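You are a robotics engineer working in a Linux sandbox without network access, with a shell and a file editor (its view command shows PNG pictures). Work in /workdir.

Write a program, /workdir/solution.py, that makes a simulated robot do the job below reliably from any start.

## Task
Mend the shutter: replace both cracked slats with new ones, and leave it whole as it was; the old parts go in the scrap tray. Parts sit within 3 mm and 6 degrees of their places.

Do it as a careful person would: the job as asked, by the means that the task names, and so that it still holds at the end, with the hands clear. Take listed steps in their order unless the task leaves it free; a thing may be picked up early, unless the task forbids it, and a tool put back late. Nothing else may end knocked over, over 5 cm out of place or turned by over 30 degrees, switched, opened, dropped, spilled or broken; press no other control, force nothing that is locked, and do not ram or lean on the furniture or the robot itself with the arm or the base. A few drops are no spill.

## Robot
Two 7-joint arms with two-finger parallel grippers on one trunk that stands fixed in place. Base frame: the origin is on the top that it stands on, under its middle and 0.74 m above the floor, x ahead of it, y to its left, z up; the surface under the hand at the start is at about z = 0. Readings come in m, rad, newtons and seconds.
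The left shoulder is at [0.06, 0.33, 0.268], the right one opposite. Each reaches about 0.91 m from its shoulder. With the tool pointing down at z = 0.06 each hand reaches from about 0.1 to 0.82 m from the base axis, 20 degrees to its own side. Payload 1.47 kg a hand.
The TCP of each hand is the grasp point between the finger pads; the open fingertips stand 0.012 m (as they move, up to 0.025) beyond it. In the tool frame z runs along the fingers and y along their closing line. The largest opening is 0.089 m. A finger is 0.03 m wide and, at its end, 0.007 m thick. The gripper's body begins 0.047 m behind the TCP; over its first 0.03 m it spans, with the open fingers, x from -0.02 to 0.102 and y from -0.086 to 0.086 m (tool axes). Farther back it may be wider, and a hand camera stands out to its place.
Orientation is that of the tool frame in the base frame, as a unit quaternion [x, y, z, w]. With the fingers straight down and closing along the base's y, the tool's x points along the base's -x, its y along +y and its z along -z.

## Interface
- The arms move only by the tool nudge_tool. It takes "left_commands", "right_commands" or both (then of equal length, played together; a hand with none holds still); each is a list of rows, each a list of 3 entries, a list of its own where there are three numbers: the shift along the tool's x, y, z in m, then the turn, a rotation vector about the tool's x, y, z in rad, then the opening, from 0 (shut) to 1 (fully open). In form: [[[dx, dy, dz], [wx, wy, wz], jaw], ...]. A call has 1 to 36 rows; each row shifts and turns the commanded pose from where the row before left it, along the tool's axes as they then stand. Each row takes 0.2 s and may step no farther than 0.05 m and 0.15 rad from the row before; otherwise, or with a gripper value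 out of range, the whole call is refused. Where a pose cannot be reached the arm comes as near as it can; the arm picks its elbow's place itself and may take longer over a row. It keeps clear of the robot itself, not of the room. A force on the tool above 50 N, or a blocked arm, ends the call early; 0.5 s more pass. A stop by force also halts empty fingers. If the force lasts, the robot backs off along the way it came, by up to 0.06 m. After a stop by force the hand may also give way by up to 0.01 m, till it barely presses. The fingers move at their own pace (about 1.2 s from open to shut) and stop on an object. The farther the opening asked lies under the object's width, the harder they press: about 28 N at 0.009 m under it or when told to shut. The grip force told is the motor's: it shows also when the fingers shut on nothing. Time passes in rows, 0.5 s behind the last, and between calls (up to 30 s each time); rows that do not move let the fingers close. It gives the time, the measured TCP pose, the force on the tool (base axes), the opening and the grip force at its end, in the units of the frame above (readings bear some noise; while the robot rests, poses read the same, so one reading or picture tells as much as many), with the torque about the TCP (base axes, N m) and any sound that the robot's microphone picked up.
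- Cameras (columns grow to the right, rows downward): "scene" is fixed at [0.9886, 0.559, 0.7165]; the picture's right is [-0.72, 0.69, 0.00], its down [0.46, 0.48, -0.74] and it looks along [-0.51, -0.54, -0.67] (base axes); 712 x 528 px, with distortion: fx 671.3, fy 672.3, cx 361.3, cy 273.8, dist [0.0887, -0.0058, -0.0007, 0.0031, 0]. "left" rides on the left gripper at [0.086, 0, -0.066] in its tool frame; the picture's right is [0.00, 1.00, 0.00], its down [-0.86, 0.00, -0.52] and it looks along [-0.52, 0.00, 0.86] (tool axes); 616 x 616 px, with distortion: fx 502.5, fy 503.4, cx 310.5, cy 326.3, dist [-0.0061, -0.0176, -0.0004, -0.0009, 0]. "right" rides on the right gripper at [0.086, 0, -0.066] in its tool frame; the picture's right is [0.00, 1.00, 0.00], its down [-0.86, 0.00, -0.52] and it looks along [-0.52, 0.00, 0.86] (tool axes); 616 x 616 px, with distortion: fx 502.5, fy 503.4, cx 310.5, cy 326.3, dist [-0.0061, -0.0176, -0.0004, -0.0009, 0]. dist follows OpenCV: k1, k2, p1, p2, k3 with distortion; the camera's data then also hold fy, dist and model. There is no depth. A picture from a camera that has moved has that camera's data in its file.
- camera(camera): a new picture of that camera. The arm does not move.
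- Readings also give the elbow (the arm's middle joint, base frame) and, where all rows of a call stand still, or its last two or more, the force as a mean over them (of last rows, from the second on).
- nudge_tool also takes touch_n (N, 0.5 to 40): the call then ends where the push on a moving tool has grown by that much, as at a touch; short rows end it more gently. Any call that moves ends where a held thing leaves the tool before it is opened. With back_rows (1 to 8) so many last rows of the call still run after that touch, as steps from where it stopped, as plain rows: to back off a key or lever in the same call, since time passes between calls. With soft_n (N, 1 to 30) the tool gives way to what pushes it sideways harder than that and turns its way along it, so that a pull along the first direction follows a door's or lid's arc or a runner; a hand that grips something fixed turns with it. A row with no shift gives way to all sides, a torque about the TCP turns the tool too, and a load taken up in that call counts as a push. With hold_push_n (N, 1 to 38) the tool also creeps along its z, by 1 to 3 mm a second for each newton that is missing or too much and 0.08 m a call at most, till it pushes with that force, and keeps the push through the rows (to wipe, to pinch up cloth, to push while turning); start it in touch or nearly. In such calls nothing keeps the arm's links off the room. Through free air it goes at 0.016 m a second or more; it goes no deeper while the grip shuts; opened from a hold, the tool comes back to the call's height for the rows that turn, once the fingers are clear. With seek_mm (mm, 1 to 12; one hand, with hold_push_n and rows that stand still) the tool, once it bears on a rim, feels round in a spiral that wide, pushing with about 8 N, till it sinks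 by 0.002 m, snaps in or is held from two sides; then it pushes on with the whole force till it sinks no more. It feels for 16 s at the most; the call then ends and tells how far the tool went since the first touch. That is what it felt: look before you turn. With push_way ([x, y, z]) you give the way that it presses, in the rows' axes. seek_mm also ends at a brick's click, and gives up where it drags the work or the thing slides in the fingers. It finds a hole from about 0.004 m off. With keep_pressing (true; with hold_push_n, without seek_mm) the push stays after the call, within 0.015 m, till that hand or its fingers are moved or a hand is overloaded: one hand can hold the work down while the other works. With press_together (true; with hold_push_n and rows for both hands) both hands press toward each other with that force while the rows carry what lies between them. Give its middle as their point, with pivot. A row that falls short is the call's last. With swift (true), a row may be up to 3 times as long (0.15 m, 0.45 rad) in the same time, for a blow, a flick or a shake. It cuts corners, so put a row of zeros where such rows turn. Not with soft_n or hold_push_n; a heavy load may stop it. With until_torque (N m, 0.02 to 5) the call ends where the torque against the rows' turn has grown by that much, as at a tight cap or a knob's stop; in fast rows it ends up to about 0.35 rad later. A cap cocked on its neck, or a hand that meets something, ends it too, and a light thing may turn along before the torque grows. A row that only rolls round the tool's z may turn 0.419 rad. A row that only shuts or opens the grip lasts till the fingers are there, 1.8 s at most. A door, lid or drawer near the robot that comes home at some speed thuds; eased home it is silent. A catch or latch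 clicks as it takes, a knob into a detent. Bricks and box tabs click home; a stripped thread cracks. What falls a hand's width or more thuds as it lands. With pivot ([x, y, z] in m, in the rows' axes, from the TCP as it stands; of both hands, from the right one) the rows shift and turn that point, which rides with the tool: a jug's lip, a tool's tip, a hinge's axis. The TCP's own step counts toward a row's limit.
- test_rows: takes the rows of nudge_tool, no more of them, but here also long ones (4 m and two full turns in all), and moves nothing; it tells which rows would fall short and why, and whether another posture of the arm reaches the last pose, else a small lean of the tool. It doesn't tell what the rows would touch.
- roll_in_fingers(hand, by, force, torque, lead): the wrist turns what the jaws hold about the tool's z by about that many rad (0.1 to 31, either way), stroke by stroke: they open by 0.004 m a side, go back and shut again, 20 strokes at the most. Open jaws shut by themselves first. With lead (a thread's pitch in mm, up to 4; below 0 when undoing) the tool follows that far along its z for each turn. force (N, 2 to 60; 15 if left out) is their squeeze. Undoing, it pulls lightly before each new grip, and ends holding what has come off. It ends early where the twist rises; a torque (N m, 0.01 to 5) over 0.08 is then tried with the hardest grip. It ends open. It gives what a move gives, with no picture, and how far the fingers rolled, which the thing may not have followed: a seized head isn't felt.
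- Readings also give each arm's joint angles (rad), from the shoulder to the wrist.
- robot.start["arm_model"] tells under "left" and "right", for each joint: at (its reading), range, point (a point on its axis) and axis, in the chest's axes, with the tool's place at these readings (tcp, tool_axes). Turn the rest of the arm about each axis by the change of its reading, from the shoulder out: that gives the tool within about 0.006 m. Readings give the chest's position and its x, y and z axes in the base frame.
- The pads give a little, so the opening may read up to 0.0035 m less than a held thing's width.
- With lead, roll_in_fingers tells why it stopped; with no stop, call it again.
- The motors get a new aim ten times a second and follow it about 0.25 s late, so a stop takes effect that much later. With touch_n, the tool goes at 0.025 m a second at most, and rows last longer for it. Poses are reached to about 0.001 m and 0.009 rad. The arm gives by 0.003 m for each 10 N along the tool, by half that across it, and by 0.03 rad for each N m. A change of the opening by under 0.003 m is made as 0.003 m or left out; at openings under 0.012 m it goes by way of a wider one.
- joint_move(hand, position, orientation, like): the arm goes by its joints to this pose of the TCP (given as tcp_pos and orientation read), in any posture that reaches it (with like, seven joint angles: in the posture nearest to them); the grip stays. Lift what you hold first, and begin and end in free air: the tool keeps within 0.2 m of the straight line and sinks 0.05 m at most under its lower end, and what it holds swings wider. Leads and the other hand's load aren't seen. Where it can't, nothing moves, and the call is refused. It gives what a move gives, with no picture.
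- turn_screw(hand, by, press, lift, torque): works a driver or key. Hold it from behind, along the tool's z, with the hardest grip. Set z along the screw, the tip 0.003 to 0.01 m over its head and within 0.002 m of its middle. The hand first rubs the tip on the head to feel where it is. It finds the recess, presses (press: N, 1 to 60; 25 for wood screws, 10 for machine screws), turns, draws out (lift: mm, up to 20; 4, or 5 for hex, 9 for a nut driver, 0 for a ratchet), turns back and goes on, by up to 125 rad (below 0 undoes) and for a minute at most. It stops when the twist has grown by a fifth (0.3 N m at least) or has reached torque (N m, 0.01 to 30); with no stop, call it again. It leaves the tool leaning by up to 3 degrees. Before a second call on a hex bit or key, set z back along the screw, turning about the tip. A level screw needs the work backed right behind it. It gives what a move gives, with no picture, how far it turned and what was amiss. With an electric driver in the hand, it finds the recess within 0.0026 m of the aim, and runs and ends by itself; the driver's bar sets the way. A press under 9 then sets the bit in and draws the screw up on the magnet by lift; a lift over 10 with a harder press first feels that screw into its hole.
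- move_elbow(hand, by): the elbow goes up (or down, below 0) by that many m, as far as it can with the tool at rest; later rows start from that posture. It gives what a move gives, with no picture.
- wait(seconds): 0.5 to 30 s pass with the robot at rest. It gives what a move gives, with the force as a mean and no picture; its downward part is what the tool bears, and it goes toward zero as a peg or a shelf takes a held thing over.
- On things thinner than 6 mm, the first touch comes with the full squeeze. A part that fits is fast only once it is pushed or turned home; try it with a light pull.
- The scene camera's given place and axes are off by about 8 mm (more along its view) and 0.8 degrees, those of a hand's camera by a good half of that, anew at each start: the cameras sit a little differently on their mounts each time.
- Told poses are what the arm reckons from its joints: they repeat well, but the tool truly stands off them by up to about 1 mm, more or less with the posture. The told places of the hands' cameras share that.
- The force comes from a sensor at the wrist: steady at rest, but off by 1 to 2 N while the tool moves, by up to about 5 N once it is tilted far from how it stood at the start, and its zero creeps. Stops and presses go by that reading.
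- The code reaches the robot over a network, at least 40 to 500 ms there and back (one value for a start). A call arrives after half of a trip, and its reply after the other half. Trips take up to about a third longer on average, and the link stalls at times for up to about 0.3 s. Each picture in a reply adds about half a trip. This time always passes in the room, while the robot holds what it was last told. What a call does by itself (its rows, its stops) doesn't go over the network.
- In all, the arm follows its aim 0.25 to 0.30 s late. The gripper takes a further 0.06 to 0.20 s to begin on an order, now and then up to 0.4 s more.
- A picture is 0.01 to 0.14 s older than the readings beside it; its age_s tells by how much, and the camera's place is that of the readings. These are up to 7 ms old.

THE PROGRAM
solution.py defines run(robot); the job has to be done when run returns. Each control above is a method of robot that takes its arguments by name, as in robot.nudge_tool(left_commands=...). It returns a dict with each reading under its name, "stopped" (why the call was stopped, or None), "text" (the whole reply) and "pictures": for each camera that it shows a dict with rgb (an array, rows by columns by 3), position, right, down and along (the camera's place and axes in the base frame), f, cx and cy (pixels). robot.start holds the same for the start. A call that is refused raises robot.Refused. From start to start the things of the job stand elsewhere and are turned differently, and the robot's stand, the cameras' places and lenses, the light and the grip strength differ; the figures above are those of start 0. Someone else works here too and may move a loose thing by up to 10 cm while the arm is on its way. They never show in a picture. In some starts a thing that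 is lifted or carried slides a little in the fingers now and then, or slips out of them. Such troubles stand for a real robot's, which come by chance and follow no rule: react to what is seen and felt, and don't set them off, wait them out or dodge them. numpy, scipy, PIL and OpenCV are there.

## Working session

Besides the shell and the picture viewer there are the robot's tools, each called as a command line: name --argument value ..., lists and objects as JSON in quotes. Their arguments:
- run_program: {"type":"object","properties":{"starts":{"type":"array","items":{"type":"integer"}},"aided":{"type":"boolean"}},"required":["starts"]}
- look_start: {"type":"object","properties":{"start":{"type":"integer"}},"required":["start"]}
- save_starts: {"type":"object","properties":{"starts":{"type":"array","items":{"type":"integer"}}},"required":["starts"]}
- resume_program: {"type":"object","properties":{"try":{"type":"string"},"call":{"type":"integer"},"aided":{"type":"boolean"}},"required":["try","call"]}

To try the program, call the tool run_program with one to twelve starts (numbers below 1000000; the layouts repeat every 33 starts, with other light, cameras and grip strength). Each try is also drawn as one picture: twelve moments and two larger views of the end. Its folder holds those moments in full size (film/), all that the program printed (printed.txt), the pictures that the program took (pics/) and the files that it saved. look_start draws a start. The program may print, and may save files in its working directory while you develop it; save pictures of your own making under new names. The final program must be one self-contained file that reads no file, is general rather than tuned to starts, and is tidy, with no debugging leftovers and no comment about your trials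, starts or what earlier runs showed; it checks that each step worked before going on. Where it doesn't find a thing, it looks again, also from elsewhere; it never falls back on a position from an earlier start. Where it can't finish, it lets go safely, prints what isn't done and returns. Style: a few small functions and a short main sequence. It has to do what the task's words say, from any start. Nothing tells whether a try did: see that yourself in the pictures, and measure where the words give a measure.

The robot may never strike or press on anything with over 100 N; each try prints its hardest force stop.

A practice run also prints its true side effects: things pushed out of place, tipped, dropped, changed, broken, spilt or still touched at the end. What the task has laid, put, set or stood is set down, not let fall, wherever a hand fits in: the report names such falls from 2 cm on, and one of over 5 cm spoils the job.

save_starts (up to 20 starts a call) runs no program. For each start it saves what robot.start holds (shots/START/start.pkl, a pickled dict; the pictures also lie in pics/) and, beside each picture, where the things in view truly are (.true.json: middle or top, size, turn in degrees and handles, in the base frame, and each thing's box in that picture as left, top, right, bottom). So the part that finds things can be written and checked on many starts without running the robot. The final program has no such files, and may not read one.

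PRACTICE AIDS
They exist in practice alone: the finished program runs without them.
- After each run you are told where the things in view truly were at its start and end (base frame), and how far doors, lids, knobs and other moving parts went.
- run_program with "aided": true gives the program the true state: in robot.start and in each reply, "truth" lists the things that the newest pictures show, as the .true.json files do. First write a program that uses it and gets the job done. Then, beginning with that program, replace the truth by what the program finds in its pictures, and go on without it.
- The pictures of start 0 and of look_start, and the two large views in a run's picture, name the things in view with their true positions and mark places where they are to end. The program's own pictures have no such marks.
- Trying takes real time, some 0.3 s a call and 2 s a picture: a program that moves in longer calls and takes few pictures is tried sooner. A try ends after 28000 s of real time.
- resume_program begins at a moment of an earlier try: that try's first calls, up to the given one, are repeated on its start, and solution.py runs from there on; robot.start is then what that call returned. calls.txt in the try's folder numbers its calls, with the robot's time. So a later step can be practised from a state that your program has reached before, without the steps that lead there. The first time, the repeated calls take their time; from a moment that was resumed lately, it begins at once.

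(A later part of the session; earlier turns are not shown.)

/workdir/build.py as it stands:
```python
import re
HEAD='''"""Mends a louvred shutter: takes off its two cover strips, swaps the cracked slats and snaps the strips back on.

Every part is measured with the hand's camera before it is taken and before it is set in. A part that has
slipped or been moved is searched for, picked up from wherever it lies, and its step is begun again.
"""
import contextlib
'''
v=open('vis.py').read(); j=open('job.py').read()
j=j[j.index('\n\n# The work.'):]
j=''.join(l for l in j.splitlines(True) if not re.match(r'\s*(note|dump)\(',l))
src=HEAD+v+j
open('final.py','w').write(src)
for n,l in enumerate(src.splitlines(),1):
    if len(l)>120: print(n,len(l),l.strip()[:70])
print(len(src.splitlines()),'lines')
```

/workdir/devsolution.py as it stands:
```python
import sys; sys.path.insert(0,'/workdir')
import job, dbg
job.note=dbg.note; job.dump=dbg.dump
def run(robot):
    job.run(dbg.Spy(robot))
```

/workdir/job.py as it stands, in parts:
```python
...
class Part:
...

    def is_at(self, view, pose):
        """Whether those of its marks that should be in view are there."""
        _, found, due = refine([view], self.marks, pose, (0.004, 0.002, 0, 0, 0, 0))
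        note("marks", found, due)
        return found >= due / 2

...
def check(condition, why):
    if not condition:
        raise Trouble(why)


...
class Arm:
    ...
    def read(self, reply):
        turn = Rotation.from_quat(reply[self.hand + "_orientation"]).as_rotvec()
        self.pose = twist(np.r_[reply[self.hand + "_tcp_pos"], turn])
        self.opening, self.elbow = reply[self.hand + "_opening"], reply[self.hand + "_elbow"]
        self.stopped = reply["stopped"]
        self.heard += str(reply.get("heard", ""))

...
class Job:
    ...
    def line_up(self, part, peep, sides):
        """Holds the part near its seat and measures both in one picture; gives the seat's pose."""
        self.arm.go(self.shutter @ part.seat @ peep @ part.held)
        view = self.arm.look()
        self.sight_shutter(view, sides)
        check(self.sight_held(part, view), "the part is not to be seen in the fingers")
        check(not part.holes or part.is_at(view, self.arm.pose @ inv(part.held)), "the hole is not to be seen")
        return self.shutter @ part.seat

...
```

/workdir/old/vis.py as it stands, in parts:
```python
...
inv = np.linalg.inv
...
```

```bash
cd /workdir && python - <<'E'
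s=open('job.py').read()
def rep(a,b):
    global s
    assert s.count(a)==1,(a,s.count(a)); s=s.replace(a,b)
rep('''    def is_at(self, view, pose):
        """Whether those of its marks that should be in view are there."""''','''    def is_at(self, view, pose, least=0):
        """Whether the marks that should be in view are there, and so many at least."""''')
rep("return found >= due / 2","return found >= max(due / 2, least)")
rep('''        check(not part.holes or part.is_at(view, self.arm.pose @ inv(part.held)), "the hole is not to be seen")''',
'''        check(not part.holes or part.is_at(view, self.arm.pose @ inv(part.held), 6), "the hole is not to be seen")''')
open('job.py','w').write(s)
E
python build.py; cp devsolution.py solution.py; grep -n "marks" ev
```

```text
1121 lines
```

run_program --starts '[114,115,116,117,118,119,120,121,122,123,124,125]' --aided true

```text
start 114: the program ran to its end; ended at 351 s after 213 calls; force stops 0; side effects: none; picture: runs/026_start114/film.png
truly, at the start (base frame, m): shutter slat middle [0.315, -0.018, 0.03], turned 45.0 degrees; shutter slat middle [0.343, 0.011, 0.03], turned 45.0 degrees; shutter slat middle [0.583, 0.237, 0.032], turned 141.0 degrees; shutter slat middle [0.626, 0.279, 0.032], turned 141.0 degrees; shutter slat middle [0.428, 0.096, 0.03], turned 45.0 degrees; shutter slat middle [0.456, 0.124, 0.03], turned 45.0 degrees; cover strip middle [0.448, -0.01, 0.053], turned 45.0 degrees; cover strip middle [0.322, 0.116, 0.053], turned 45.0 degrees; cracked slat middle [0.371, 0.039, 0.03], turned 45.0 degrees; cracked slat middle [0.4, 0.067, 0.03], turned 45.0 degrees; scrap tray top [0.173, -0.173, 0.014], turned 45.0 degrees; shutter leaflet middle [0.256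, 0.296, 0.133], turned 45.0 degrees; shutter frame middle [0.384, 0.055, 0.033], turned 45.0 degrees; shutter work board middle [0.4, 0.039, 0.014], turned 45.0 degrees
truly, at the end (base frame, m): shutter slat middle [0.315, -0.017, 0.029], turned 45.0 degrees; shutter slat middle [0.343, 0.011, 0.029], turned 45.0 degrees; shutter slat middle [0.4, 0.067, 0.029], turned 45.0 degrees; shutter slat middle [0.371, 0.039, 0.029], turned 45.0 degrees; shutter slat middle [0.428, 0.096, 0.029], turned 45.0 degrees; shutter slat middle [0.456, 0.124, 0.029], turned 45.0 degrees; cover strip middle [0.449, -0.009, 0.053], turned 45.0 degrees; cover strip middle [0.323, 0.116, 0.053], turned 45.0 degrees; cracked slat middle [0.149, -0.183, 0.018], turned 45.0 degrees; cracked slat middle [0.182, -0.151, 0.018], turned 44.0 degrees; scrap tray top [0.174, -0.175, 0.014], turned 45.0 degrees; shutter frame middle [0.384, 0.055, 0.033], turned 45.0 degrees; shutter work board middle [0.4, 0.039, 0.014], turned 45.0 degrees; shutter leaflet middle [0.257, 0.295, 0.133], turned 46.0 degrees; scrap tray middle [0.174, -0.175, 0.023], turned 45.0 degrees
Trouble in fit_strip: the part is not where it was seen.
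Trouble in fit_strip: the fingers have no room round the part.
Done: both cracked slats are replaced and lie in the scrap tray, and the cover strips are back on.

start 115: the program ran to its end; ended at 314 s after 208 calls; force stops 0; side effects: none; picture: runs/026_start115/film.png
truly, at the start (base frame, m): shutter slat middle [0.485, -0.04, 0.03], turned 90.0 degrees; shutter slat middle [0.485, 0.0, 0.03], turned 90.0 degrees; shutter slat middle [0.495, 0.33, 0.032], turned -174.0 degrees; shutter slat middle [0.495, 0.39, 0.032], turned -174.0 degrees; shutter slat middle [0.485, 0.12, 0.03], turned 90.0 degrees; shutter slat middle [0.485, 0.16, 0.03], turned 90.0 degrees; cover strip middle [0.574, 0.06, 0.053], turned 90.0 degrees; cover strip middle [0.396, 0.06, 0.053], turned 90.0 degrees; cracked slat middle [0.485, 0.04, 0.03], turned 90.0 degrees; cracked slat middle [0.485, 0.08, 0.03], turned 90.0 degrees; scrap tray top [0.495, -0.25, 0.014], turned 90.0 degrees; shutter frame middle [0.483, 0.06, 0.033], turned 90.0 degrees; shutter leaflet middle [0.198, 0.066, 0.133], turned 90.0 degrees; shutter work board middle [0.505, 0.06, 0.014], turned 90.0 degrees; scrap tray middle [0.495, -0.25, 0.023], turned 90.0 degrees
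truly, at the end (base frame, m): shutter slat middle [0.487, -0.042, 0.029], turned 90.0 degrees; shutter slat middle [0.487, -0.002, 0.029], turned 90.0 degrees; shutter slat middle [0.488, 0.078, 0.029], turned 90.0 degrees; shutter slat middle [0.488, 0.038, 0.029], turned 90.0 degrees; shutter slat middle [0.487, 0.118, 0.029], turned 90.0 degrees; shutter slat middle [0.487, 0.158, 0.029], turned 90.0 degrees; cover strip middle [0.576, 0.059, 0.053], turned 90.0 degrees; cover strip middle [0.398, 0.059, 0.053], turned 90.0 degrees; cracked slat middle [0.486, -0.275, 0.018], turned 90.0 degrees; cracked slat middle [0.484, -0.227, 0.018], turned 89.0 degrees; scrap tray top [0.497, -0.252, 0.014], turned 90.0 degrees; shutter frame middle [0.485, 0.059, 0.033], turned 90.0 degrees; shutter work board middle [0.507, 0.059, 0.014], turned 90.0 degrees; shutter leaflet middle [0.198, 0.066, 0.133], turned 90.0 degrees; scrap tray middle [0.497, -0.252, 0.023], turned 90.0 degrees
Done: both cracked slats are replaced and lie in the scrap tray, and the cover strips are back on.

start 116: the program ran to its end; ended at 279 s after 183 calls; force stops 0; side effects: none; picture: runs/026_start116/film.png
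truly, at the start (base frame, m): shutter slat middle [0.386, -0.018, 0.03], turned 45.0 degrees; shutter slat middle [0.414, 0.011, 0.03], turned 45.0 degrees; shutter slat middle [0.654, 0.237, 0.032], turned 141.0 degrees; shutter slat middle [0.697, 0.279, 0.032], turned 141.0 degrees; shutter slat middle [0.499, 0.095, 0.029], turned 45.0 degrees; shutter slat middle [0.527, 0.124, 0.029], turned 45.0 degrees; cover strip middle [0.52, -0.01, 0.053], turned 45.0 degrees; cover strip middle [0.394, 0.116, 0.053], turned 45.0 degrees; cracked slat middle [0.442, 0.039, 0.029], turned 45.0 degrees; cracked slat middle [0.47, 0.067, 0.029], turned 45.0 degrees; scrap tray top [0.244, -0.173, 0.014], turned 45.0 degrees; scrap tray middle [0.244, -0.173, 0.023], turned 45.0 degrees; shutter frame middle [0.455, 0.054, 0.033], turned 45.0 degrees; shutter work board middle [0.47, 0.039, 0.014], turned 45.0 degrees; shutter leaflet middle [0.335, 0.432, 0.076], turned 61.0 degrees
truly, at the end (base frame, m): shutter slat middle [0.386, -0.018, 0.029], turned 45.0 degrees; shutter slat middle [0.414, 0.01, 0.029], turned 45.0 degrees; shutter slat middle [0.471, 0.067, 0.029], turned 45.0 degrees; shutter slat middle [0.443, 0.038, 0.029], turned 45.0 degrees; shutter slat middle [0.499, 0.095, 0.029], turned 45.0 degrees; shutter slat middle [0.527, 0.123, 0.029], turned 45.0 degrees; cover strip middle [0.52, -0.01, 0.053], turned 45.0 degrees; cover strip middle [0.394, 0.115, 0.053], turned 45.0 degrees; cracked slat middle [0.222, -0.18, 0.018], turned 44.0 degrees; cracked slat middle [0.251, -0.15, 0.018], turned 45.0 degrees; scrap tray top [0.245, -0.175, 0.014], turned 45.0 degrees; shutter frame middle [0.456, 0.054, 0.033], turned 45.0 degrees; shutter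 work board middle [0.471, 0.039, 0.014], turned 45.0 degrees; scrap tray middle [0.245, -0.175, 0.023], turned 45.0 degrees; shutter leaflet middle [0.335, 0.432, 0.076], turned 61.0 degrees
Done: both cracked slats are replaced and lie in the scrap tray, and the cover strips are back on.

start 117: the program ran to its end; ended at 277 s after 186 calls; force stops 0; side effects: none; picture: runs/026_start117/film.png
truly, at the start (base frame, m): shutter slat middle [0.485, -0.04, 0.03], turned 90.0 degrees; shutter slat middle [0.485, 0.0, 0.03], turned 90.0 degrees; shutter slat middle [0.495, 0.33, 0.032], turned -174.0 degrees; shutter slat middle [0.495, 0.39, 0.032], turned -174.0 degrees; shutter slat middle [0.485, 0.12, 0.03], turned 90.0 degrees; shutter slat middle [0.485, 0.16, 0.03], turned 90.0 degrees; cover strip middle [0.574, 0.06, 0.053], turned 90.0 degrees; cover strip middle [0.396, 0.06, 0.053], turned 90.0 degrees; cracked slat middle [0.485, 0.04, 0.03], turned 90.0 degrees; cracked slat middle [0.485, 0.08, 0.03], turned 90.0 degrees; scrap tray top [0.495, -0.25, 0.014], turned 90.0 degrees; shutter leaflet middle [0.206, 0.046, 0.133], turned 88.0 degrees; shutter frame middle [0.483, 0.06, 0.033], turned 90.0 degrees; scrap tray middle [0.495, -0.25, 0.023], turned 90.0 degrees; shutter work board middle [0.505, 0.06, 0.014], turned 90.0 degrees
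truly, at the end (base frame, m): shutter slat middle [0.486, -0.041, 0.029], turned 90.0 degrees; shutter slat middle [0.486, -0.001, 0.029], turned 90.0 degrees; shutter slat middle [0.486, 0.079, 0.029], turned 90.0 degrees; shutter slat middle [0.486, 0.039, 0.029], turned 90.0 degrees; shutter slat middle [0.486, 0.119, 0.029], turned 90.0 degrees; shutter slat middle [0.486, 0.159, 0.029], turned 90.0 degrees; cover strip middle [0.575, 0.059, 0.053], turned 90.0 degrees; cover strip middle [0.397, 0.059, 0.053], turned 90.0 degrees; cracked slat middle [0.483, -0.274, 0.018], turned 90.0 degrees; cracked slat middle [0.485, -0.227, 0.018], turned 89.0 degrees; scrap tray top [0.496, -0.251, 0.014], turned 90.0 degrees; shutter frame middle [0.484, 0.059, 0.033], turned 90.0 degrees; shutter work board middle [0.505, 0.06, 0.014], turned 90.0 degrees; shutter leaflet middle [0.206, 0.046, 0.133], turned 88.0 degrees; scrap tray middle [0.496, -0.251, 0.023], turned 90.0 degrees
Done: both cracked slats are replaced and lie in the scrap tray, and the cover strips are back on.

start 118: the program ran to its end; ended at 288 s after 197 calls; force stops 0; side effects: none; picture: runs/026_start118/film.png
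truly, at the start (base frame, m): shutter slat middle [0.485, -0.04, 0.03], turned 90.0 degrees; shutter slat middle [0.485, 0.0, 0.03], turned 90.0 degrees; shutter slat middle [0.495, 0.33, 0.032], turned -174.0 degrees; shutter slat middle [0.495, 0.39, 0.032], turned -174.0 degrees; shutter slat middle [0.485, 0.12, 0.03], turned 90.0 degrees; shutter slat middle [0.485, 0.16, 0.03], turned 90.0 degrees; cover strip middle [0.574, 0.06, 0.053], turned 90.0 degrees; cover strip middle [0.396, 0.06, 0.053], turned 90.0 degrees; cracked slat middle [0.485, 0.04, 0.03], turned 90.0 degrees; cracked slat middle [0.485, 0.08, 0.03], turned 90.0 degrees; scrap tray top [0.495, -0.25, 0.014], turned 90.0 degrees; scrap tray middle [0.495, -0.25, 0.023], turned 90.0 degrees; shutter frame middle [0.483, 0.06, 0.033], turned 90.0 degrees; shutter leaflet middle [0.196, 0.032, 0.133], turned 86.0 degrees; shutter work board middle [0.505, 0.06, 0.014], turned 90.0 degrees
truly, at the end (base frame, m): shutter slat middle [0.486, -0.041, 0.029], turned 90.0 degrees; shutter slat middle [0.486, -0.001, 0.029], turned 90.0 degrees; shutter slat middle [0.486, 0.079, 0.029], turned 90.0 degrees; shutter slat middle [0.486, 0.039, 0.029], turned 90.0 degrees; shutter slat middle [0.486, 0.119, 0.029], turned 90.0 degrees; shutter slat middle [0.486, 0.159, 0.029], turned 90.0 degrees; cover strip middle [0.575, 0.06, 0.053], turned 90.0 degrees; cover strip middle [0.397, 0.06, 0.053], turned 90.0 degrees; cracked slat middle [0.486, -0.274, 0.018], turned 90.0 degrees; cracked slat middle [0.484, -0.228, 0.018], turned 90.0 degrees; scrap tray top [0.496, -0.252, 0.014], turned 90.0 degrees; shutter frame middle [0.484, 0.06, 0.033], turned 90.0 degrees; shutter work board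 middle [0.505, 0.06, 0.014], turned 90.0 degrees; shutter leaflet middle [0.196, 0.032, 0.133], turned 86.0 degrees; scrap tray middle [0.496, -0.252, 0.023], turned 90.0 degrees
Done: both cracked slats are replaced and lie in the scrap tray, and the cover strips are back on.

start 119: the program ran to its end; ended at 357 s after 206 calls; force stops 0; side effects: none; picture: runs/026_start119/film.png
truly, at the start (base frame, m): shutter slat middle [0.485, 0.01, 0.03], turned 90.0 degrees; shutter slat middle [0.485, 0.05, 0.03], turned 90.0 degrees; shutter slat middle [0.495, 0.38, 0.032], turned -174.0 degrees; shutter slat middle [0.495, 0.44, 0.032], turned -174.0 degrees; shutter slat middle [0.485, 0.17, 0.03], turned 90.0 degrees; shutter slat middle [0.485, 0.21, 0.03], turned 90.0 degrees; cover strip middle [0.574, 0.11, 0.053], turned 90.0 degrees; cover strip middle [0.396, 0.11, 0.053], turned 90.0 degrees; cracked slat middle [0.485, 0.09, 0.03], turned 90.0 degrees; cracked slat middle [0.485, 0.13, 0.03], turned 90.0 degrees; scrap tray top [0.495, -0.2, 0.014], turned 90.0 degrees; shutter frame middle [0.483, 0.11, 0.033], turned 90.0 degrees; shutter leaflet middle [0.216, 0.005, 0.133], turned 91.0 degrees; shutter work board middle [0.505, 0.11, 0.014], turned 90.0 degrees; scrap tray middle [0.495, -0.2, 0.023], turned 90.0 degrees
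truly, at the end (base frame, m): shutter slat middle [0.486, 0.01, 0.029], turned 90.0 degrees; shutter slat middle [0.486, 0.05, 0.029], turned 90.0 degrees; shutter slat middle [0.486, 0.13, 0.029], turned 90.0 degrees; shutter slat middle [0.486, 0.09, 0.029], turned 90.0 degrees; shutter slat middle [0.486, 0.17, 0.029], turned 90.0 degrees; shutter slat middle [0.486, 0.21, 0.029], turned 90.0 degrees; cover strip middle [0.575, 0.11, 0.053], turned 90.0 degrees; cover strip middle [0.397, 0.11, 0.053], turned 90.0 degrees; cracked slat middle [0.484, -0.221, 0.018], turned 89.0 degrees; cracked slat middle [0.485, -0.18, 0.018], turned 90.0 degrees; scrap tray top [0.497, -0.201, 0.014], turned 90.0 degrees; shutter frame middle [0.484, 0.11, 0.033], turned 90.0 degrees; shutter work board middle [0.505, 0.11, 0.014], turned 90.0 degrees; shutter leaflet middle [0.216, 0.005, 0.133], turned 91.0 degrees; scrap tray middle [0.497, -0.201, 0.023], turned 90.0 degrees
Trouble in fit_slat: the part is caught.
Done: both cracked slats are replaced and lie in the scrap tray, and the cover strips are back on.

start 120: the program ran to its end; ended at 333 s after 210 calls; force stops 1, the hardest at 50 N; side effects: none; picture: runs/026_start120/film.png
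truly, at the start (base frame, m): shutter slat middle [0.385, -0.088, 0.029], turned 45.0 degrees; shutter slat middle [0.414, -0.06, 0.029], turned 45.0 degrees; shutter slat middle [0.654, 0.166, 0.032], turned 141.0 degrees; shutter slat middle [0.697, 0.209, 0.032], turned 141.0 degrees; shutter slat middle [0.499, 0.025, 0.029], turned 45.0 degrees; shutter slat middle [0.527, 0.054, 0.03], turned 45.0 degrees; cover strip middle [0.519, -0.08, 0.053], turned 45.0 degrees; cover strip middle [0.393, 0.045, 0.053], turned 45.0 degrees; cracked slat middle [0.442, -0.032, 0.029], turned 45.0 degrees; cracked slat middle [0.47, -0.003, 0.029], turned 45.0 degrees; scrap tray top [0.244, -0.244, 0.014], turned 45.0 degrees; shutter frame middle [0.455, -0.016, 0.033], turned 45.0 degrees; shutter work board middle [0.47, -0.032, 0.014], turned 45.0 degrees; scrap tray middle [0.244, -0.244, 0.023], turned 45.0 degrees
truly, at the end (base frame, m): shutter slat middle [0.386, -0.089, 0.029], turned 45.0 degrees; shutter slat middle [0.414, -0.061, 0.029], turned 45.0 degrees; shutter slat middle [0.47, -0.004, 0.029], turned 45.0 degrees; shutter slat middle [0.442, -0.032, 0.029], turned 45.0 degrees; shutter slat middle [0.499, 0.024, 0.029], turned 45.0 degrees; shutter slat middle [0.527, 0.053, 0.029], turned 45.0 degrees; cover strip middle [0.52, -0.081, 0.053], turned 45.0 degrees; cover strip middle [0.394, 0.045, 0.053], turned 45.0 degrees; cracked slat middle [0.219, -0.255, 0.018], turned 44.0 degrees; cracked slat middle [0.252, -0.223, 0.018], turned 45.0 degrees; scrap tray top [0.244, -0.246, 0.014], turned 45.0 degrees; shutter frame middle [0.455, -0.016, 0.033], turned 45.0 degrees; shutter work board middle [0.47, -0.032, 0.014], turned 45.0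 degrees; scrap tray middle [0.244, -0.246, 0.023], turned 45.0 degrees
Trouble in fit_slat: the part is not where it was seen.
Done: both cracked slats are replaced and lie in the scrap tray, and the cover strips are back on.

start 121: the program ran to its end; ended at 275 s after 184 calls; force stops 0; side effects: none; picture: runs/026_start121/film.png
truly, at the start (base frame, m): shutter slat middle [0.385, -0.018, 0.03], turned 45.0 degrees; shutter slat middle [0.414, 0.011, 0.03], turned 45.0 degrees; shutter slat middle [0.654, 0.237, 0.032], turned 141.0 degrees; shutter slat middle [0.697, 0.279, 0.032], turned 141.0 degrees; shutter slat middle [0.499, 0.096, 0.03], turned 45.0 degrees; shutter slat middle [0.527, 0.124, 0.03], turned 45.0 degrees; cover strip middle [0.519, -0.01, 0.053], turned 45.0 degrees; cover strip middle [0.393, 0.116, 0.053], turned 45.0 degrees; cracked slat middle [0.442, 0.039, 0.03], turned 45.0 degrees; cracked slat middle [0.47, 0.067, 0.03], turned 45.0 degrees; scrap tray top [0.244, -0.173, 0.014], turned 45.0 degrees; shutter leaflet middle [0.232, 0.25, 0.133], turned 50.0 degrees; shutter frame middle [0.454, 0.055, 0.033], turned 45.0 degrees; shutter work board middle [0.47, 0.039, 0.014], turned 45.0 degrees
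truly, at the end (base frame, m): shutter slat middle [0.386, -0.018, 0.029], turned 45.0 degrees; shutter slat middle [0.414, 0.01, 0.029], turned 45.0 degrees; shutter slat middle [0.47, 0.067, 0.029], turned 45.0 degrees; shutter slat middle [0.442, 0.039, 0.029], turned 45.0 degrees; shutter slat middle [0.499, 0.095, 0.029], turned 45.0 degrees; shutter slat middle [0.527, 0.124, 0.029], turned 45.0 degrees; cover strip middle [0.52, -0.01, 0.053], turned 45.0 degrees; cover strip middle [0.394, 0.116, 0.053], turned 45.0 degrees; cracked slat middle [0.221, -0.184, 0.018], turned 44.0 degrees; cracked slat middle [0.252, -0.151, 0.018], turned 45.0 degrees; scrap tray top [0.244, -0.174, 0.014], turned 45.0 degrees; shutter frame middle [0.455, 0.055, 0.033], turned 45.0 degrees; shutter work board middle [0.47, 0.039, 0.014], turned 45.0 degrees; shutter leaflet middle [0.232, 0.25, 0.133], turned 50.0 degrees; scrap tray middle [0.244, -0.174, 0.023], turned 45.0 degrees
Done: both cracked slats are replaced and lie in the scrap tray, and the cover strips are back on.

start 122: the program ran to its end; ended at 291 s after 205 calls; force stops 0; side effects: none; picture: runs/026_start122/film.png
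truly, at the start (base frame, m): shutter slat middle [0.485, -0.04, 0.03], turned 90.0 degrees; shutter slat middle [0.485, 0.0, 0.03], turned 90.0 degrees; shutter slat middle [0.495, 0.33, 0.032], turned -174.0 degrees; shutter slat middle [0.495, 0.39, 0.032], turned -174.0 degrees; shutter slat middle [0.485, 0.12, 0.03], turned 90.0 degrees; shutter slat middle [0.485, 0.16, 0.03], turned 90.0 degrees; cover strip middle [0.574, 0.06, 0.053], turned 90.0 degrees; cover strip middle [0.396, 0.06, 0.053], turned 90.0 degrees; cracked slat middle [0.485, 0.04, 0.03], turned 90.0 degrees; cracked slat middle [0.485, 0.08, 0.03], turned 90.0 degrees; scrap tray top [0.495, -0.25, 0.014], turned 90.0 degrees; scrap tray middle [0.495, -0.25, 0.023], turned 90.0 degrees; shutter frame middle [0.483, 0.06, 0.033], turned 90.0 degrees; shutter work board middle [0.505, 0.06, 0.014], turned 90.0 degrees; shutter leaflet middle [0.198, 0.05, 0.133], turned 82.0 degrees
truly, at the end (base frame, m): shutter slat middle [0.486, -0.041, 0.029], turned 90.0 degrees; shutter slat middle [0.486, -0.001, 0.029], turned 90.0 degrees; shutter slat middle [0.486, 0.079, 0.029], turned 90.0 degrees; shutter slat middle [0.486, 0.039, 0.029], turned 90.0 degrees; shutter slat middle [0.486, 0.119, 0.029], turned 90.0 degrees; shutter slat middle [0.486, 0.159, 0.029], turned 90.0 degrees; cover strip middle [0.575, 0.059, 0.053], turned 90.0 degrees; cover strip middle [0.397, 0.059, 0.053], turned 90.0 degrees; cracked slat middle [0.484, -0.27, 0.018], turned 89.0 degrees; cracked slat middle [0.485, -0.228, 0.018], turned 90.0 degrees; scrap tray top [0.496, -0.251, 0.014], turned 90.0 degrees; shutter frame middle [0.484, 0.059, 0.033], turned 90.0 degrees; shutter work board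 middle [0.505, 0.06, 0.014], turned 90.0 degrees; shutter leaflet middle [0.198, 0.05, 0.133], turned 82.0 degrees; scrap tray middle [0.496, -0.251, 0.023], turned 90.0 degrees
Done: both cracked slats are replaced and lie in the scrap tray, and the cover strips are back on.

start 123: the program ran to its end; ended at 281 s after 182 calls; force stops 0; side effects: none; picture: runs/026_start123/film.png
truly, at the start (base frame, m): shutter slat middle [0.485, -0.04, 0.03], turned 90.0 degrees; shutter slat middle [0.485, 0.0, 0.03], turned 90.0 degrees; shutter slat middle [0.495, 0.33, 0.032], turned -174.0 degrees; shutter slat middle [0.495, 0.39, 0.032], turned -174.0 degrees; shutter slat middle [0.485, 0.12, 0.03], turned 90.0 degrees; shutter slat middle [0.485, 0.16, 0.03], turned 90.0 degrees; cover strip middle [0.574, 0.06, 0.053], turned 90.0 degrees; cover strip middle [0.396, 0.06, 0.053], turned 90.0 degrees; cracked slat middle [0.485, 0.04, 0.03], turned 90.0 degrees; cracked slat middle [0.485, 0.08, 0.03], turned 90.0 degrees; scrap tray top [0.495, -0.25, 0.014], turned 90.0 degrees; shutter leaflet middle [0.212, 0.016, 0.133], turned 90.0 degrees; scrap tray middle [0.495, -0.25, 0.023], turned 90.0 degrees; shutter frame middle [0.483, 0.06, 0.033], turned 90.0 degrees; shutter work board middle [0.505, 0.06, 0.014], turned 90.0 degrees
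truly, at the end (base frame, m): shutter slat middle [0.486, -0.04, 0.029], turned 90.0 degrees; shutter slat middle [0.486, 0.0, 0.029], turned 90.0 degrees; shutter slat middle [0.486, 0.08, 0.029], turned 90.0 degrees; shutter slat middle [0.487, 0.04, 0.029], turned 90.0 degrees; shutter slat middle [0.486, 0.12, 0.029], turned 90.0 degrees; shutter slat middle [0.486, 0.16, 0.029], turned 90.0 degrees; cover strip middle [0.575, 0.06, 0.053], turned 90.0 degrees; cover strip middle [0.397, 0.06, 0.053], turned 90.0 degrees; cracked slat middle [0.482, -0.273, 0.018], turned 89.0 degrees; cracked slat middle [0.483, -0.227, 0.018], turned 89.0 degrees; scrap tray top [0.496, -0.252, 0.014], turned 90.0 degrees; shutter frame middle [0.484, 0.06, 0.033], turned 90.0 degrees; shutter work board middle [0.505, 0.06, 0.014], turned 90.0 degrees; shutter leaflet middle [0.212, 0.016, 0.133], turned 90.0 degrees; scrap tray middle [0.496, -0.252, 0.023], turned 90.0 degrees
Done: both cracked slats are replaced and lie in the scrap tray, and the cover strips are back on.

start 124: the program ran to its end; ended at 271 s after 182 calls; force stops 0; side effects: none; picture: runs/026_start124/film.png
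truly, at the start (base frame, m): shutter slat middle [0.485, -0.09, 0.03], turned 90.0 degrees; shutter slat middle [0.485, -0.05, 0.03], turned 90.0 degrees; shutter slat middle [0.495, 0.28, 0.032], turned -174.0 degrees; shutter slat middle [0.495, 0.34, 0.032], turned -174.0 degrees; shutter slat middle [0.485, 0.07, 0.03], turned 90.0 degrees; shutter slat middle [0.485, 0.11, 0.03], turned 90.0 degrees; cover strip middle [0.574, 0.01, 0.053], turned 90.0 degrees; cover strip middle [0.396, 0.01, 0.053], turned 90.0 degrees; cracked slat middle [0.485, -0.01, 0.03], turned 90.0 degrees; cracked slat middle [0.485, 0.03, 0.03], turned 90.0 degrees; scrap tray top [0.495, -0.3, 0.014], turned 90.0 degrees; shutter frame middle [0.483, 0.01, 0.033], turned 90.0 degrees; scrap tray middle [0.495, -0.3, 0.023], turned 90.0 degrees; shutter work board middle [0.505, 0.01, 0.014], turned 90.0 degrees; shutter leaflet middle [0.174, 0.003, 0.133], turned 95.0 degrees
truly, at the end (base frame, m): shutter slat middle [0.486, -0.091, 0.029], turned 90.0 degrees; shutter slat middle [0.486, -0.051, 0.029], turned 90.0 degrees; shutter slat middle [0.486, 0.029, 0.029], turned 90.0 degrees; shutter slat middle [0.485, -0.011, 0.029], turned 90.0 degrees; shutter slat middle [0.486, 0.069, 0.029], turned 90.0 degrees; shutter slat middle [0.486, 0.109, 0.029], turned 90.0 degrees; cover strip middle [0.575, 0.009, 0.053], turned 90.0 degrees; cover strip middle [0.397, 0.009, 0.053], turned 90.0 degrees; cracked slat middle [0.485, -0.322, 0.018], turned 90.0 degrees; cracked slat middle [0.484, -0.277, 0.018], turned 89.0 degrees; scrap tray top [0.496, -0.302, 0.014], turned 90.0 degrees; shutter frame middle [0.484, 0.009, 0.033], turned 90.0 degrees; shutter work board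 middle [0.505, 0.01, 0.014], turned 90.0 degrees; scrap tray middle [0.496, -0.302, 0.023], turned 90.0 degrees; shutter leaflet middle [0.174, 0.003, 0.133], turned 95.0 degrees
Done: both cracked slats are replaced and lie in the scrap tray, and the cover strips are back on.

start 125: the program ran to its end; ended at 322 s after 201 calls; force stops 0; side effects: none; picture: runs/026_start125/film.png
truly, at the start (base frame, m): shutter slat middle [0.385, -0.018, 0.03], turned 45.0 degrees; shutter slat middle [0.414, 0.011, 0.03], turned 45.0 degrees; shutter slat middle [0.654, 0.237, 0.032], turned 141.0 degrees; shutter slat middle [0.696, 0.279, 0.032], turned 141.0 degrees; shutter slat middle [0.499, 0.096, 0.03], turned 45.0 degrees; shutter slat middle [0.527, 0.124, 0.03], turned 45.0 degrees; cover strip middle [0.519, -0.01, 0.053], turned 45.0 degrees; cover strip middle [0.393, 0.116, 0.053], turned 45.0 degrees; cracked slat middle [0.442, 0.039, 0.03], turned 45.0 degrees; cracked slat middle [0.47, 0.067, 0.03], turned 45.0 degrees; scrap tray top [0.244, -0.173, 0.014], turned 45.0 degrees; shutter leaflet middle [0.276, 0.296, 0.133], turned 44.0 degrees; shutter frame middle [0.454, 0.055, 0.033], turned 45.0 degrees; shutter work board middle [0.47, 0.039, 0.014], turned 45.0 degrees; scrap tray middle [0.244, -0.173, 0.023], turned 45.0 degrees
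truly, at the end (base frame, m): shutter slat middle [0.386, -0.019, 0.029], turned 45.0 degrees; shutter slat middle [0.414, 0.01, 0.029], turned 45.0 degrees; shutter slat middle [0.47, 0.066, 0.029], turned 45.0 degrees; shutter slat middle [0.442, 0.038, 0.029], turned 45.0 degrees; shutter slat middle [0.499, 0.095, 0.029], turned 45.0 degrees; shutter slat middle [0.527, 0.123, 0.029], turned 45.0 degrees; cover strip middle [0.519, -0.011, 0.053], turned 45.0 degrees; cover strip middle [0.394, 0.115, 0.053], turned 45.0 degrees; cracked slat middle [0.222, -0.18, 0.018], turned 44.0 degrees; cracked slat middle [0.253, -0.149, 0.018], turned 44.0 degrees; scrap tray top [0.244, -0.174, 0.014], turned 45.0 degrees; shutter frame middle [0.455, 0.054, 0.033], turned 45.0 degrees; shutter work board middle [0.47, 0.039, 0.014], turned 45.0 degrees; scrap tray middle [0.244, -0.174, 0.023], turned 45.0 degrees; shutter leaflet middle [0.276, 0.296, 0.133], turned 44.0 degrees
Done: both cracked slats are replaced and lie in the scrap tray, and the cover strips are back on.
```

```bash
cd /workdir && cp final.py solution.py; echo 120; grep -v "TRUE" runs/026_start120/log.txt | grep -B7 -A8 "STOP [^T]" | cut -c1-260; echo; grep -B5 -A3 "TROUBLE" runs/026_start120/log.txt | cut -c1-200;  echo 119; grep -B9 -A4 "TROUBLE" runs/026_start119/log.txt | cut -c1-220; grep -h "# marks" runs/026*/log.txt | awk '{printf "%s/%s ",$3,$4}'; echo; for d in runs/026*; do echo -n "$d "; grep "# in " $d/log.txt | tr -d '[]' | awk '{printf "(%.1f %.1f %.1f) ",$3,$4,$5}'; grep "# pressed" $d/log.txt | awk '{printf "p%.1f ",$3}'; echo; done
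```

```text
120
    # in [-0.0858 -0.2022  1.6957 -1.2815  2.8512 -2.8698]
174 l t=280 fit_strip>peg_on>sink>jaws p=[0.4211, 0.0729, 0.0727] f=[0.1, 0.1, 0.5] o=0.0368  
175 l t=281 fit_strip>press>back p=[0.4206, 0.0733, 0.1077] f=[0.5, 0.1, 0.1] o=0.0368  
176 l t=282 fit_strip>press>jaws p=[0.4209, 0.073, 0.1078] f=[0.5, 0.1, 0.3] o=0.0  
177 l t=283 fit_strip>press>go p=[0.3932, 0.0466, 0.0969] f=[0.2, 0.0, 0.7] o=0.0  
178 l t=286 fit_strip>press p=[0.394, 0.0456, 0.0847] f=[0.1, 0.0, 1.0] o=0.0  STOP TOUCH
179 l t=288 fit_strip>press p=[0.3943, 0.0454, 0.0845] f=[-5.5, 4.4, 14.5] o=0.0  
180 l t=289 fit_strip>press p=[0.3945, 0.0453, 0.0835] f=[-0.5, 0.8, 2.0] o=0.0 snap STOP stopped in row 4 (left hand): the force on the tool passed its limit at 50 N (the readings are from after the stop); the commanded pose is now the measured one
    # pressed 1.200 snap
181 l t=290 fit_strip>press>back p=[0.3944, 0.0453, 0.1233] f=[0.1, 0.3, 0.1] o=0.0  
182 l t=292 fit_strip>fetch_upright>fetch>go p=[0.5948, -0.0972, 0.1506] f=[0.5, 0.2, 0.3] o=0.04  
183 PIC left fit_strip>fetch_upright>fetch>look
    # lying [ 0.5661 -0.126   0.0165] ypr=[44.89  0.02  0.18] 1.000
    # plan left 0.874 [ 0.  -2.9 -0.3 -8.  -0.   0. ] 0.036
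184 l t=293 fit_strip>fetch_upright>fetch>pick>go p=[0.5846, -0.0885, 0.1169] f=[1.0, -0.1, 0.2] o=0.036  
185 l t=295 fit_strip>fetch_upright>fetch>pick>go p=[0.5898, -0.0928, 0.0614] f=[0.8, 0.0, -0.1] o=0.036  

    # plan left -1.200 [-10.    0.    0.1   0.   -0.   -0. ] 0.023
 71 l t=109 fit_slat>fetch_upright>fetch>pick>go p=[0.7012, 0.2037, 0.1336] f=[0.6, 0.5, 0.3] o=0.0229  
 72 l t=110 fit_slat>fetch_upright>fetch>pick>go p=[0.7017, 0.2041, 0.0762] f=[0.5, 0.0, 0.6] o=0.0229  
 73 PIC left fit_slat>fetch_upright>fetch>pick>look
    # marks 3 7
    # TROUBLE the part is not where it was seen
 74 l t=111 recover>free_hands>let_go>jaws p=[0.7013, 0.204, 0.0758] f=[0.6, 0.1, 0.2] o=0.0348  
 75 l t=112 recover>free_hands>let_go>back p=[0.7017, 0.2046, 0.1061] f=[1.1, 0.1, 0.1] o=0.0348  
 76 l t=113 recover>free_hands>let_go>rise p=[0.7018, 0.2047, 0.1495] f=[0.8, 0.5, -0.5] o=0.0348  
119
    # plan left -1.600 [-0.   0.   0.1 -0.   0.   0. ] 0.023
 72 l t=117 fit_slat>fetch_upright>fetch>pick>go p=[0.5146, 0.4384, 0.1345] f=[0.1, -0.1, -0.1] o=0.0227  
 73 l t=118 fit_slat>fetch_upright>fetch>pick>go p=[0.5158, 0.4401, 0.0792] f=[0.0, 0.2, 0.2] o=0.0227  
 74 PIC left fit_slat>fetch_upright>fetch>pick>look
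    # marks 10 10
 75 l t=121 fit_slat>fetch_upright>fetch>pick p=[0.5145, 0.4386, 0.055] f=[0.3, 0.2, 0.3] o=0.0227  
 76 l t=123 fit_slat>fetch_upright>fetch>pick>close_on>grip>jaws p=[0.5143, 0.4393, 0.0544] f=[-0.2, 2.6, -0.1] o=0.0067  
 77 l t=124 fit_slat>fetch_upright>fetch>lift>back p=[0.5139, 0.4392, 0.0585] f=[0.3, 1.6, -0.5] o=0.0067  STOP TOUCH
      TRUE shutter slat [0.495, 0.439, 0.036] yaw -86.0 tilt 90 [0.018, 0.054]
    # TROUBLE the part is caught
 78 l t=125 recover>free_hands>let_go p=[0.5156, 0.4392, 0.0545] f=[0.2, 2.8, 0.5] o=0.0067  STOP TOUCH
 79 l t=126 recover>free_hands>let_go>jaws p=[0.5149, 0.4384, 0.0545] f=[0.2, 0.2, 0.0] o=0.0189  
 80 l t=128 recover>free_hands>let_go>back p=[0.5146, 0.4384, 0.084] f=[0.4, -0.1, -0.2] o=0.0189  
 81 l t=129 recover>free_hands>let_go>rise p=[0.5149, 0.4383, 0.1506] f=[0.1, 0.0, -0.2] o=0.0189  
9/9 9/9 16/16 15/16 4/16 14/16 9/9 5/9 16/16 14/16 14/16 12/16 12/16 12/16 10/16 9/9 9/9 16/16 16/16 16/16 16/16 9/9 9/9 16/16 11/16 16/16 15/16 9/9 9/9 16/16 12/16 11/16 16/16 10/16 10/10 11/11 9/9 16/16 11/16 14/16 10/16 3/7 9/9 16/16 16/16 16/16 16/16 10/10 9/9 16/16 14/16 16/16 14/16 11/11 9/9 16/16 14/16 14/16 16/16 15/16 16/16 9/9 9/9 16/16 13/16 16/16 13/16 6/6 6/6 16/16 16/16 16/16 16/16 6/6 6/6 16/16 16/16 16/16 16/16 16/16 16/16 
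runs/026_start114 (0.3 -0.1 0.9) (1.3 0.3 1.5) (0.1 0.0 1.5) (-0.1 0.4 1.7) p-1.0 p-1.1 p1.4 p1.2 
runs/026_start115 (0.9 0.4 1.7) (1.8 -0.2 1.6) (0.2 0.2 7.6) (-0.3 -0.6 8.1) (-0.1 0.2 4.2) (-0.1 -0.2 1.4) (-0.0 -0.4 1.2) p-1.3 p-0.8 p1.3 p1.3 
runs/026_start116 (0.8 0.0 2.1) (0.6 0.2 2.0) (-0.3 -0.7 2.0) (0.4 -0.5 1.4) p-0.6 p-0.7 p1.1 p1.1 
runs/026_start117 (0.3 0.2 2.0) (0.6 -0.5 1.4) (-0.1 -0.0 1.3) (0.1 -0.5 1.1) p-0.5 p-0.8 p1.7 p1.4 
runs/026_start118 (0.7 0.1 1.7) (0.8 -0.3 1.4) (0.3 -0.1 5.1) (0.0 0.2 1.9) (-0.3 -0.7 2.0) p-1.5 p-1.7 p0.7 p0.7 
runs/026_start119 (0.1 -0.0 1.4) (1.1 0.0 1.7) (-0.0 0.0 3.0) (-0.2 -0.6 0.8) p-1.2 p-1.2 p0.9 p0.8 
runs/026_start120 (0.5 -0.1 1.3) (0.1 -0.6 1.6) (-0.1 -0.2 1.7) (0.0 -0.4 1.1) p-1.2 p-1.5 p1.2 p1.5 
runs/026_start121 (0.2 0.2 2.1) (0.1 -0.4 1.1) (-0.3 -0.3 1.3) (-0.2 -1.0 2.2) p-0.8 p-0.8 p1.3 p1.3 
runs/026_start122 (0.4 -0.3 1.9) (0.7 -0.7 1.5) (-0.5 -0.9 8.5) (-0.2 -0.2 1.5) (-0.3 -0.8 8.2) (-0.4 -0.1 1.3) p-0.6 p-0.8 p1.3 p1.4 
runs/026_start123 (0.9 0.2 1.6) (1.0 -0.4 1.3) (-0.4 0.1 1.6) (-0.5 -0.3 2.0) p-1.2 p-0.9 p0.9 p1.2 
runs/026_start124 (0.4 -0.4 0.8) (1.2 -0.3 1.9) (-0.6 -0.3 1.0) (-0.3 -0.4 1.3) p-0.5 p-0.2 p2.0 p2.2 
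runs/026_start125 (1.3 -0.6 0.4) (0.9 -0.5 2.9) (-0.3 -0.0 1.4) (-0.4 -0.3 8.0) (0.0 -0.3 8.1) (-0.5 -0.5 1.5) p-0.7 p-0.4 p1.3 p1.3 
```

```bash
cd /workdir && grep -h "fit_strip>press p=" runs/026*/log.txt | grep -v TOUCH | awk '{$1="";$2="";$3="";$4="";$5="";$6=""; print}' | cut -c1-70 | paste - - | head -30; grep -h "snap\|click\|thud" runs/026*/log.txt | grep -v press | cut -c1-170 | head; grep -h "remove_strip>fetch_upright>fetch>pull>back" runs/026_start11*/log.txt | cut -c1-170 | head -8
```

```text
      0.0846] f=[-4.8, 4.1, 13.5] o=0.0	      0.0835] f=[-10.7, 8.2, 28.8] o=0.0 snap
      0.0845] f=[-4.0, 3.8, 14.6] o=0.0	      0.0835] f=[-9.9, 10.3, 27.3] o=0.0 snap
      0.0846] f=[-4.9, 3.1, 14.6] o=0.0	      0.0834] f=[-10.6, 7.6, 28.2] o=0.0 snap
      0.0845] f=[-7.2, 2.9, 15.0] o=0.0	      0.0836] f=[-14.5, 6.7, 28.5] o=0.0 snap
      0.0843] f=[-6.6, 4.2, 14.4] o=0.0	      0.0833] f=[-11.8, 9.2, 26.6] o=0.0 snap
      0.0843] f=[-6.8, 3.9, 13.7] o=0.0	      0.0832] f=[-13.2, 9.1, 27.6] o=0.0 snap
      0.0848] f=[-5.0, 4.1, 14.7] o=0.0	      0.0836] f=[-11.1, 9.6, 27.3] o=0.0 snap
      0.0847] f=[-6.0, 2.4, 14.5] o=0.0	      0.0836] f=[-11.9, 6.1, 28.6] o=0.0 snap
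      0.084] f=[-4.4, 2.2, 15.1] o=0.0	      0.0829] f=[-8.9, 6.0, 26.4] o=0.0 snap
      0.0838] f=[-5.0, 1.1, 13.7] o=0.0	      0.0828] f=[-13.2, 5.2, 27.9] o=0.0 snap
      0.0841] f=[-6.4, 2.6, 14.3] o=0.0	      0.0832] f=[-12.3, 6.5, 28.6] o=0.0 snap
      0.0841] f=[-7.2, 2.5, 13.4] o=0.0	      0.083] f=[-13.8, 5.0, 28.2] o=0.0 snap
      0.0845] f=[-5.5, 4.4, 14.5] o=0.0	      0.0835] f=[-0.5, 0.8, 2.0] o=0.0 snap STOP stopped in row 4 (lef
      0.0847] f=[-4.8, 4.2, 14.3] o=0.0	      0.0837] f=[-9.1, 9.4, 27.7] o=0.0 snap
      0.0845] f=[-6.1, 4.0, 15.0] o=0.0	      0.0833] f=[-11.2, 7.2, 26.5] o=0.0 snap
      0.0846] f=[-6.0, 3.8, 14.0] o=0.0	      0.0832] f=[-11.1, 8.7, 27.7] o=0.0 snap
      0.0846] f=[-4.1, 2.6, 12.4] o=0.0	      0.0835] f=[-10.0, 7.5, 27.7] o=0.0 snap
      0.0847] f=[-5.9, 2.1, 13.1] o=0.0	      0.0835] f=[-12.8, 6.9, 27.9] o=0.0 snap
      0.0843] f=[-5.1, 3.7, 14.6] o=0.0	      0.0834] f=[-10.6, 8.0, 28.3] o=0.0 snap
      0.0845] f=[-5.7, 2.7, 13.3] o=0.0	      0.0835] f=[-14.2, 7.0, 27.7] o=0.0 snap
      0.0852] f=[-5.7, 5.8, 15.0] o=0.0	      0.0841] f=[-11.8, 11.8, 29.9] o=0.0 snap
      0.0853] f=[-4.6, 4.1, 12.9] o=0.0	      0.0843] f=[-12.3, 8.8, 26.6] o=0.0 snap
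      0.0845] f=[-5.6, 3.7, 14.1] o=0.0	      0.0836] f=[-11.4, 7.5, 28.2] o=0.0 snap
      0.0845] f=[-5.3, 3.3, 13.6] o=0.0	      0.0835] f=[-11.9, 8.2, 27.4] o=0.0 snap
 16 r t=32 remove_strip>fetch_upright>fetch>pull>back p=[0.2816, -0.0524, 0.0702] f=[-4.2, -5.7, 15.7] o=0.0  
 20 l t=38 remove_strip>fetch_upright>fetch>pull>back p=[0.4766, 0.0177, 0.0845] f=[0.0, 0.1, -0.9] o=0.024 pop 
 37 r t=64 remove_strip>fetch_upright>fetch>pull>back p=[0.2817, -0.051, 0.0702] f=[-4.5, -5.8, 15.7] o=0.0  
 41 l t=69 remove_strip>fetch_upright>fetch>pull>back p=[0.3515, 0.1446, 0.0854] f=[0.1, -0.2, -0.6] o=0.024 pop 
 17 r t=30 remove_strip>fetch_upright>fetch>pull>back p=[0.4859, -0.0889, 0.0701] f=[-4.4, -4.5, 13.3] o=0.0  
 21 l t=36 remove_strip>fetch_upright>fetch>pull>back p=[0.574, 0.0993, 0.0848] f=[-0.1, 0.0, -0.6] o=0.024 pop 
 38 r t=64 remove_strip>fetch_upright>fetch>pull>back p=[0.4869, -0.0873, 0.0703] f=[-4.3, -1.8, 12.7] o=0.0  
 42 l t=71 remove_strip>fetch_upright>fetch>pull>back p=[0.3966, 0.1002, 0.0833] f=[0.0, -0.2, -0.7] o=0.024 pop 
```

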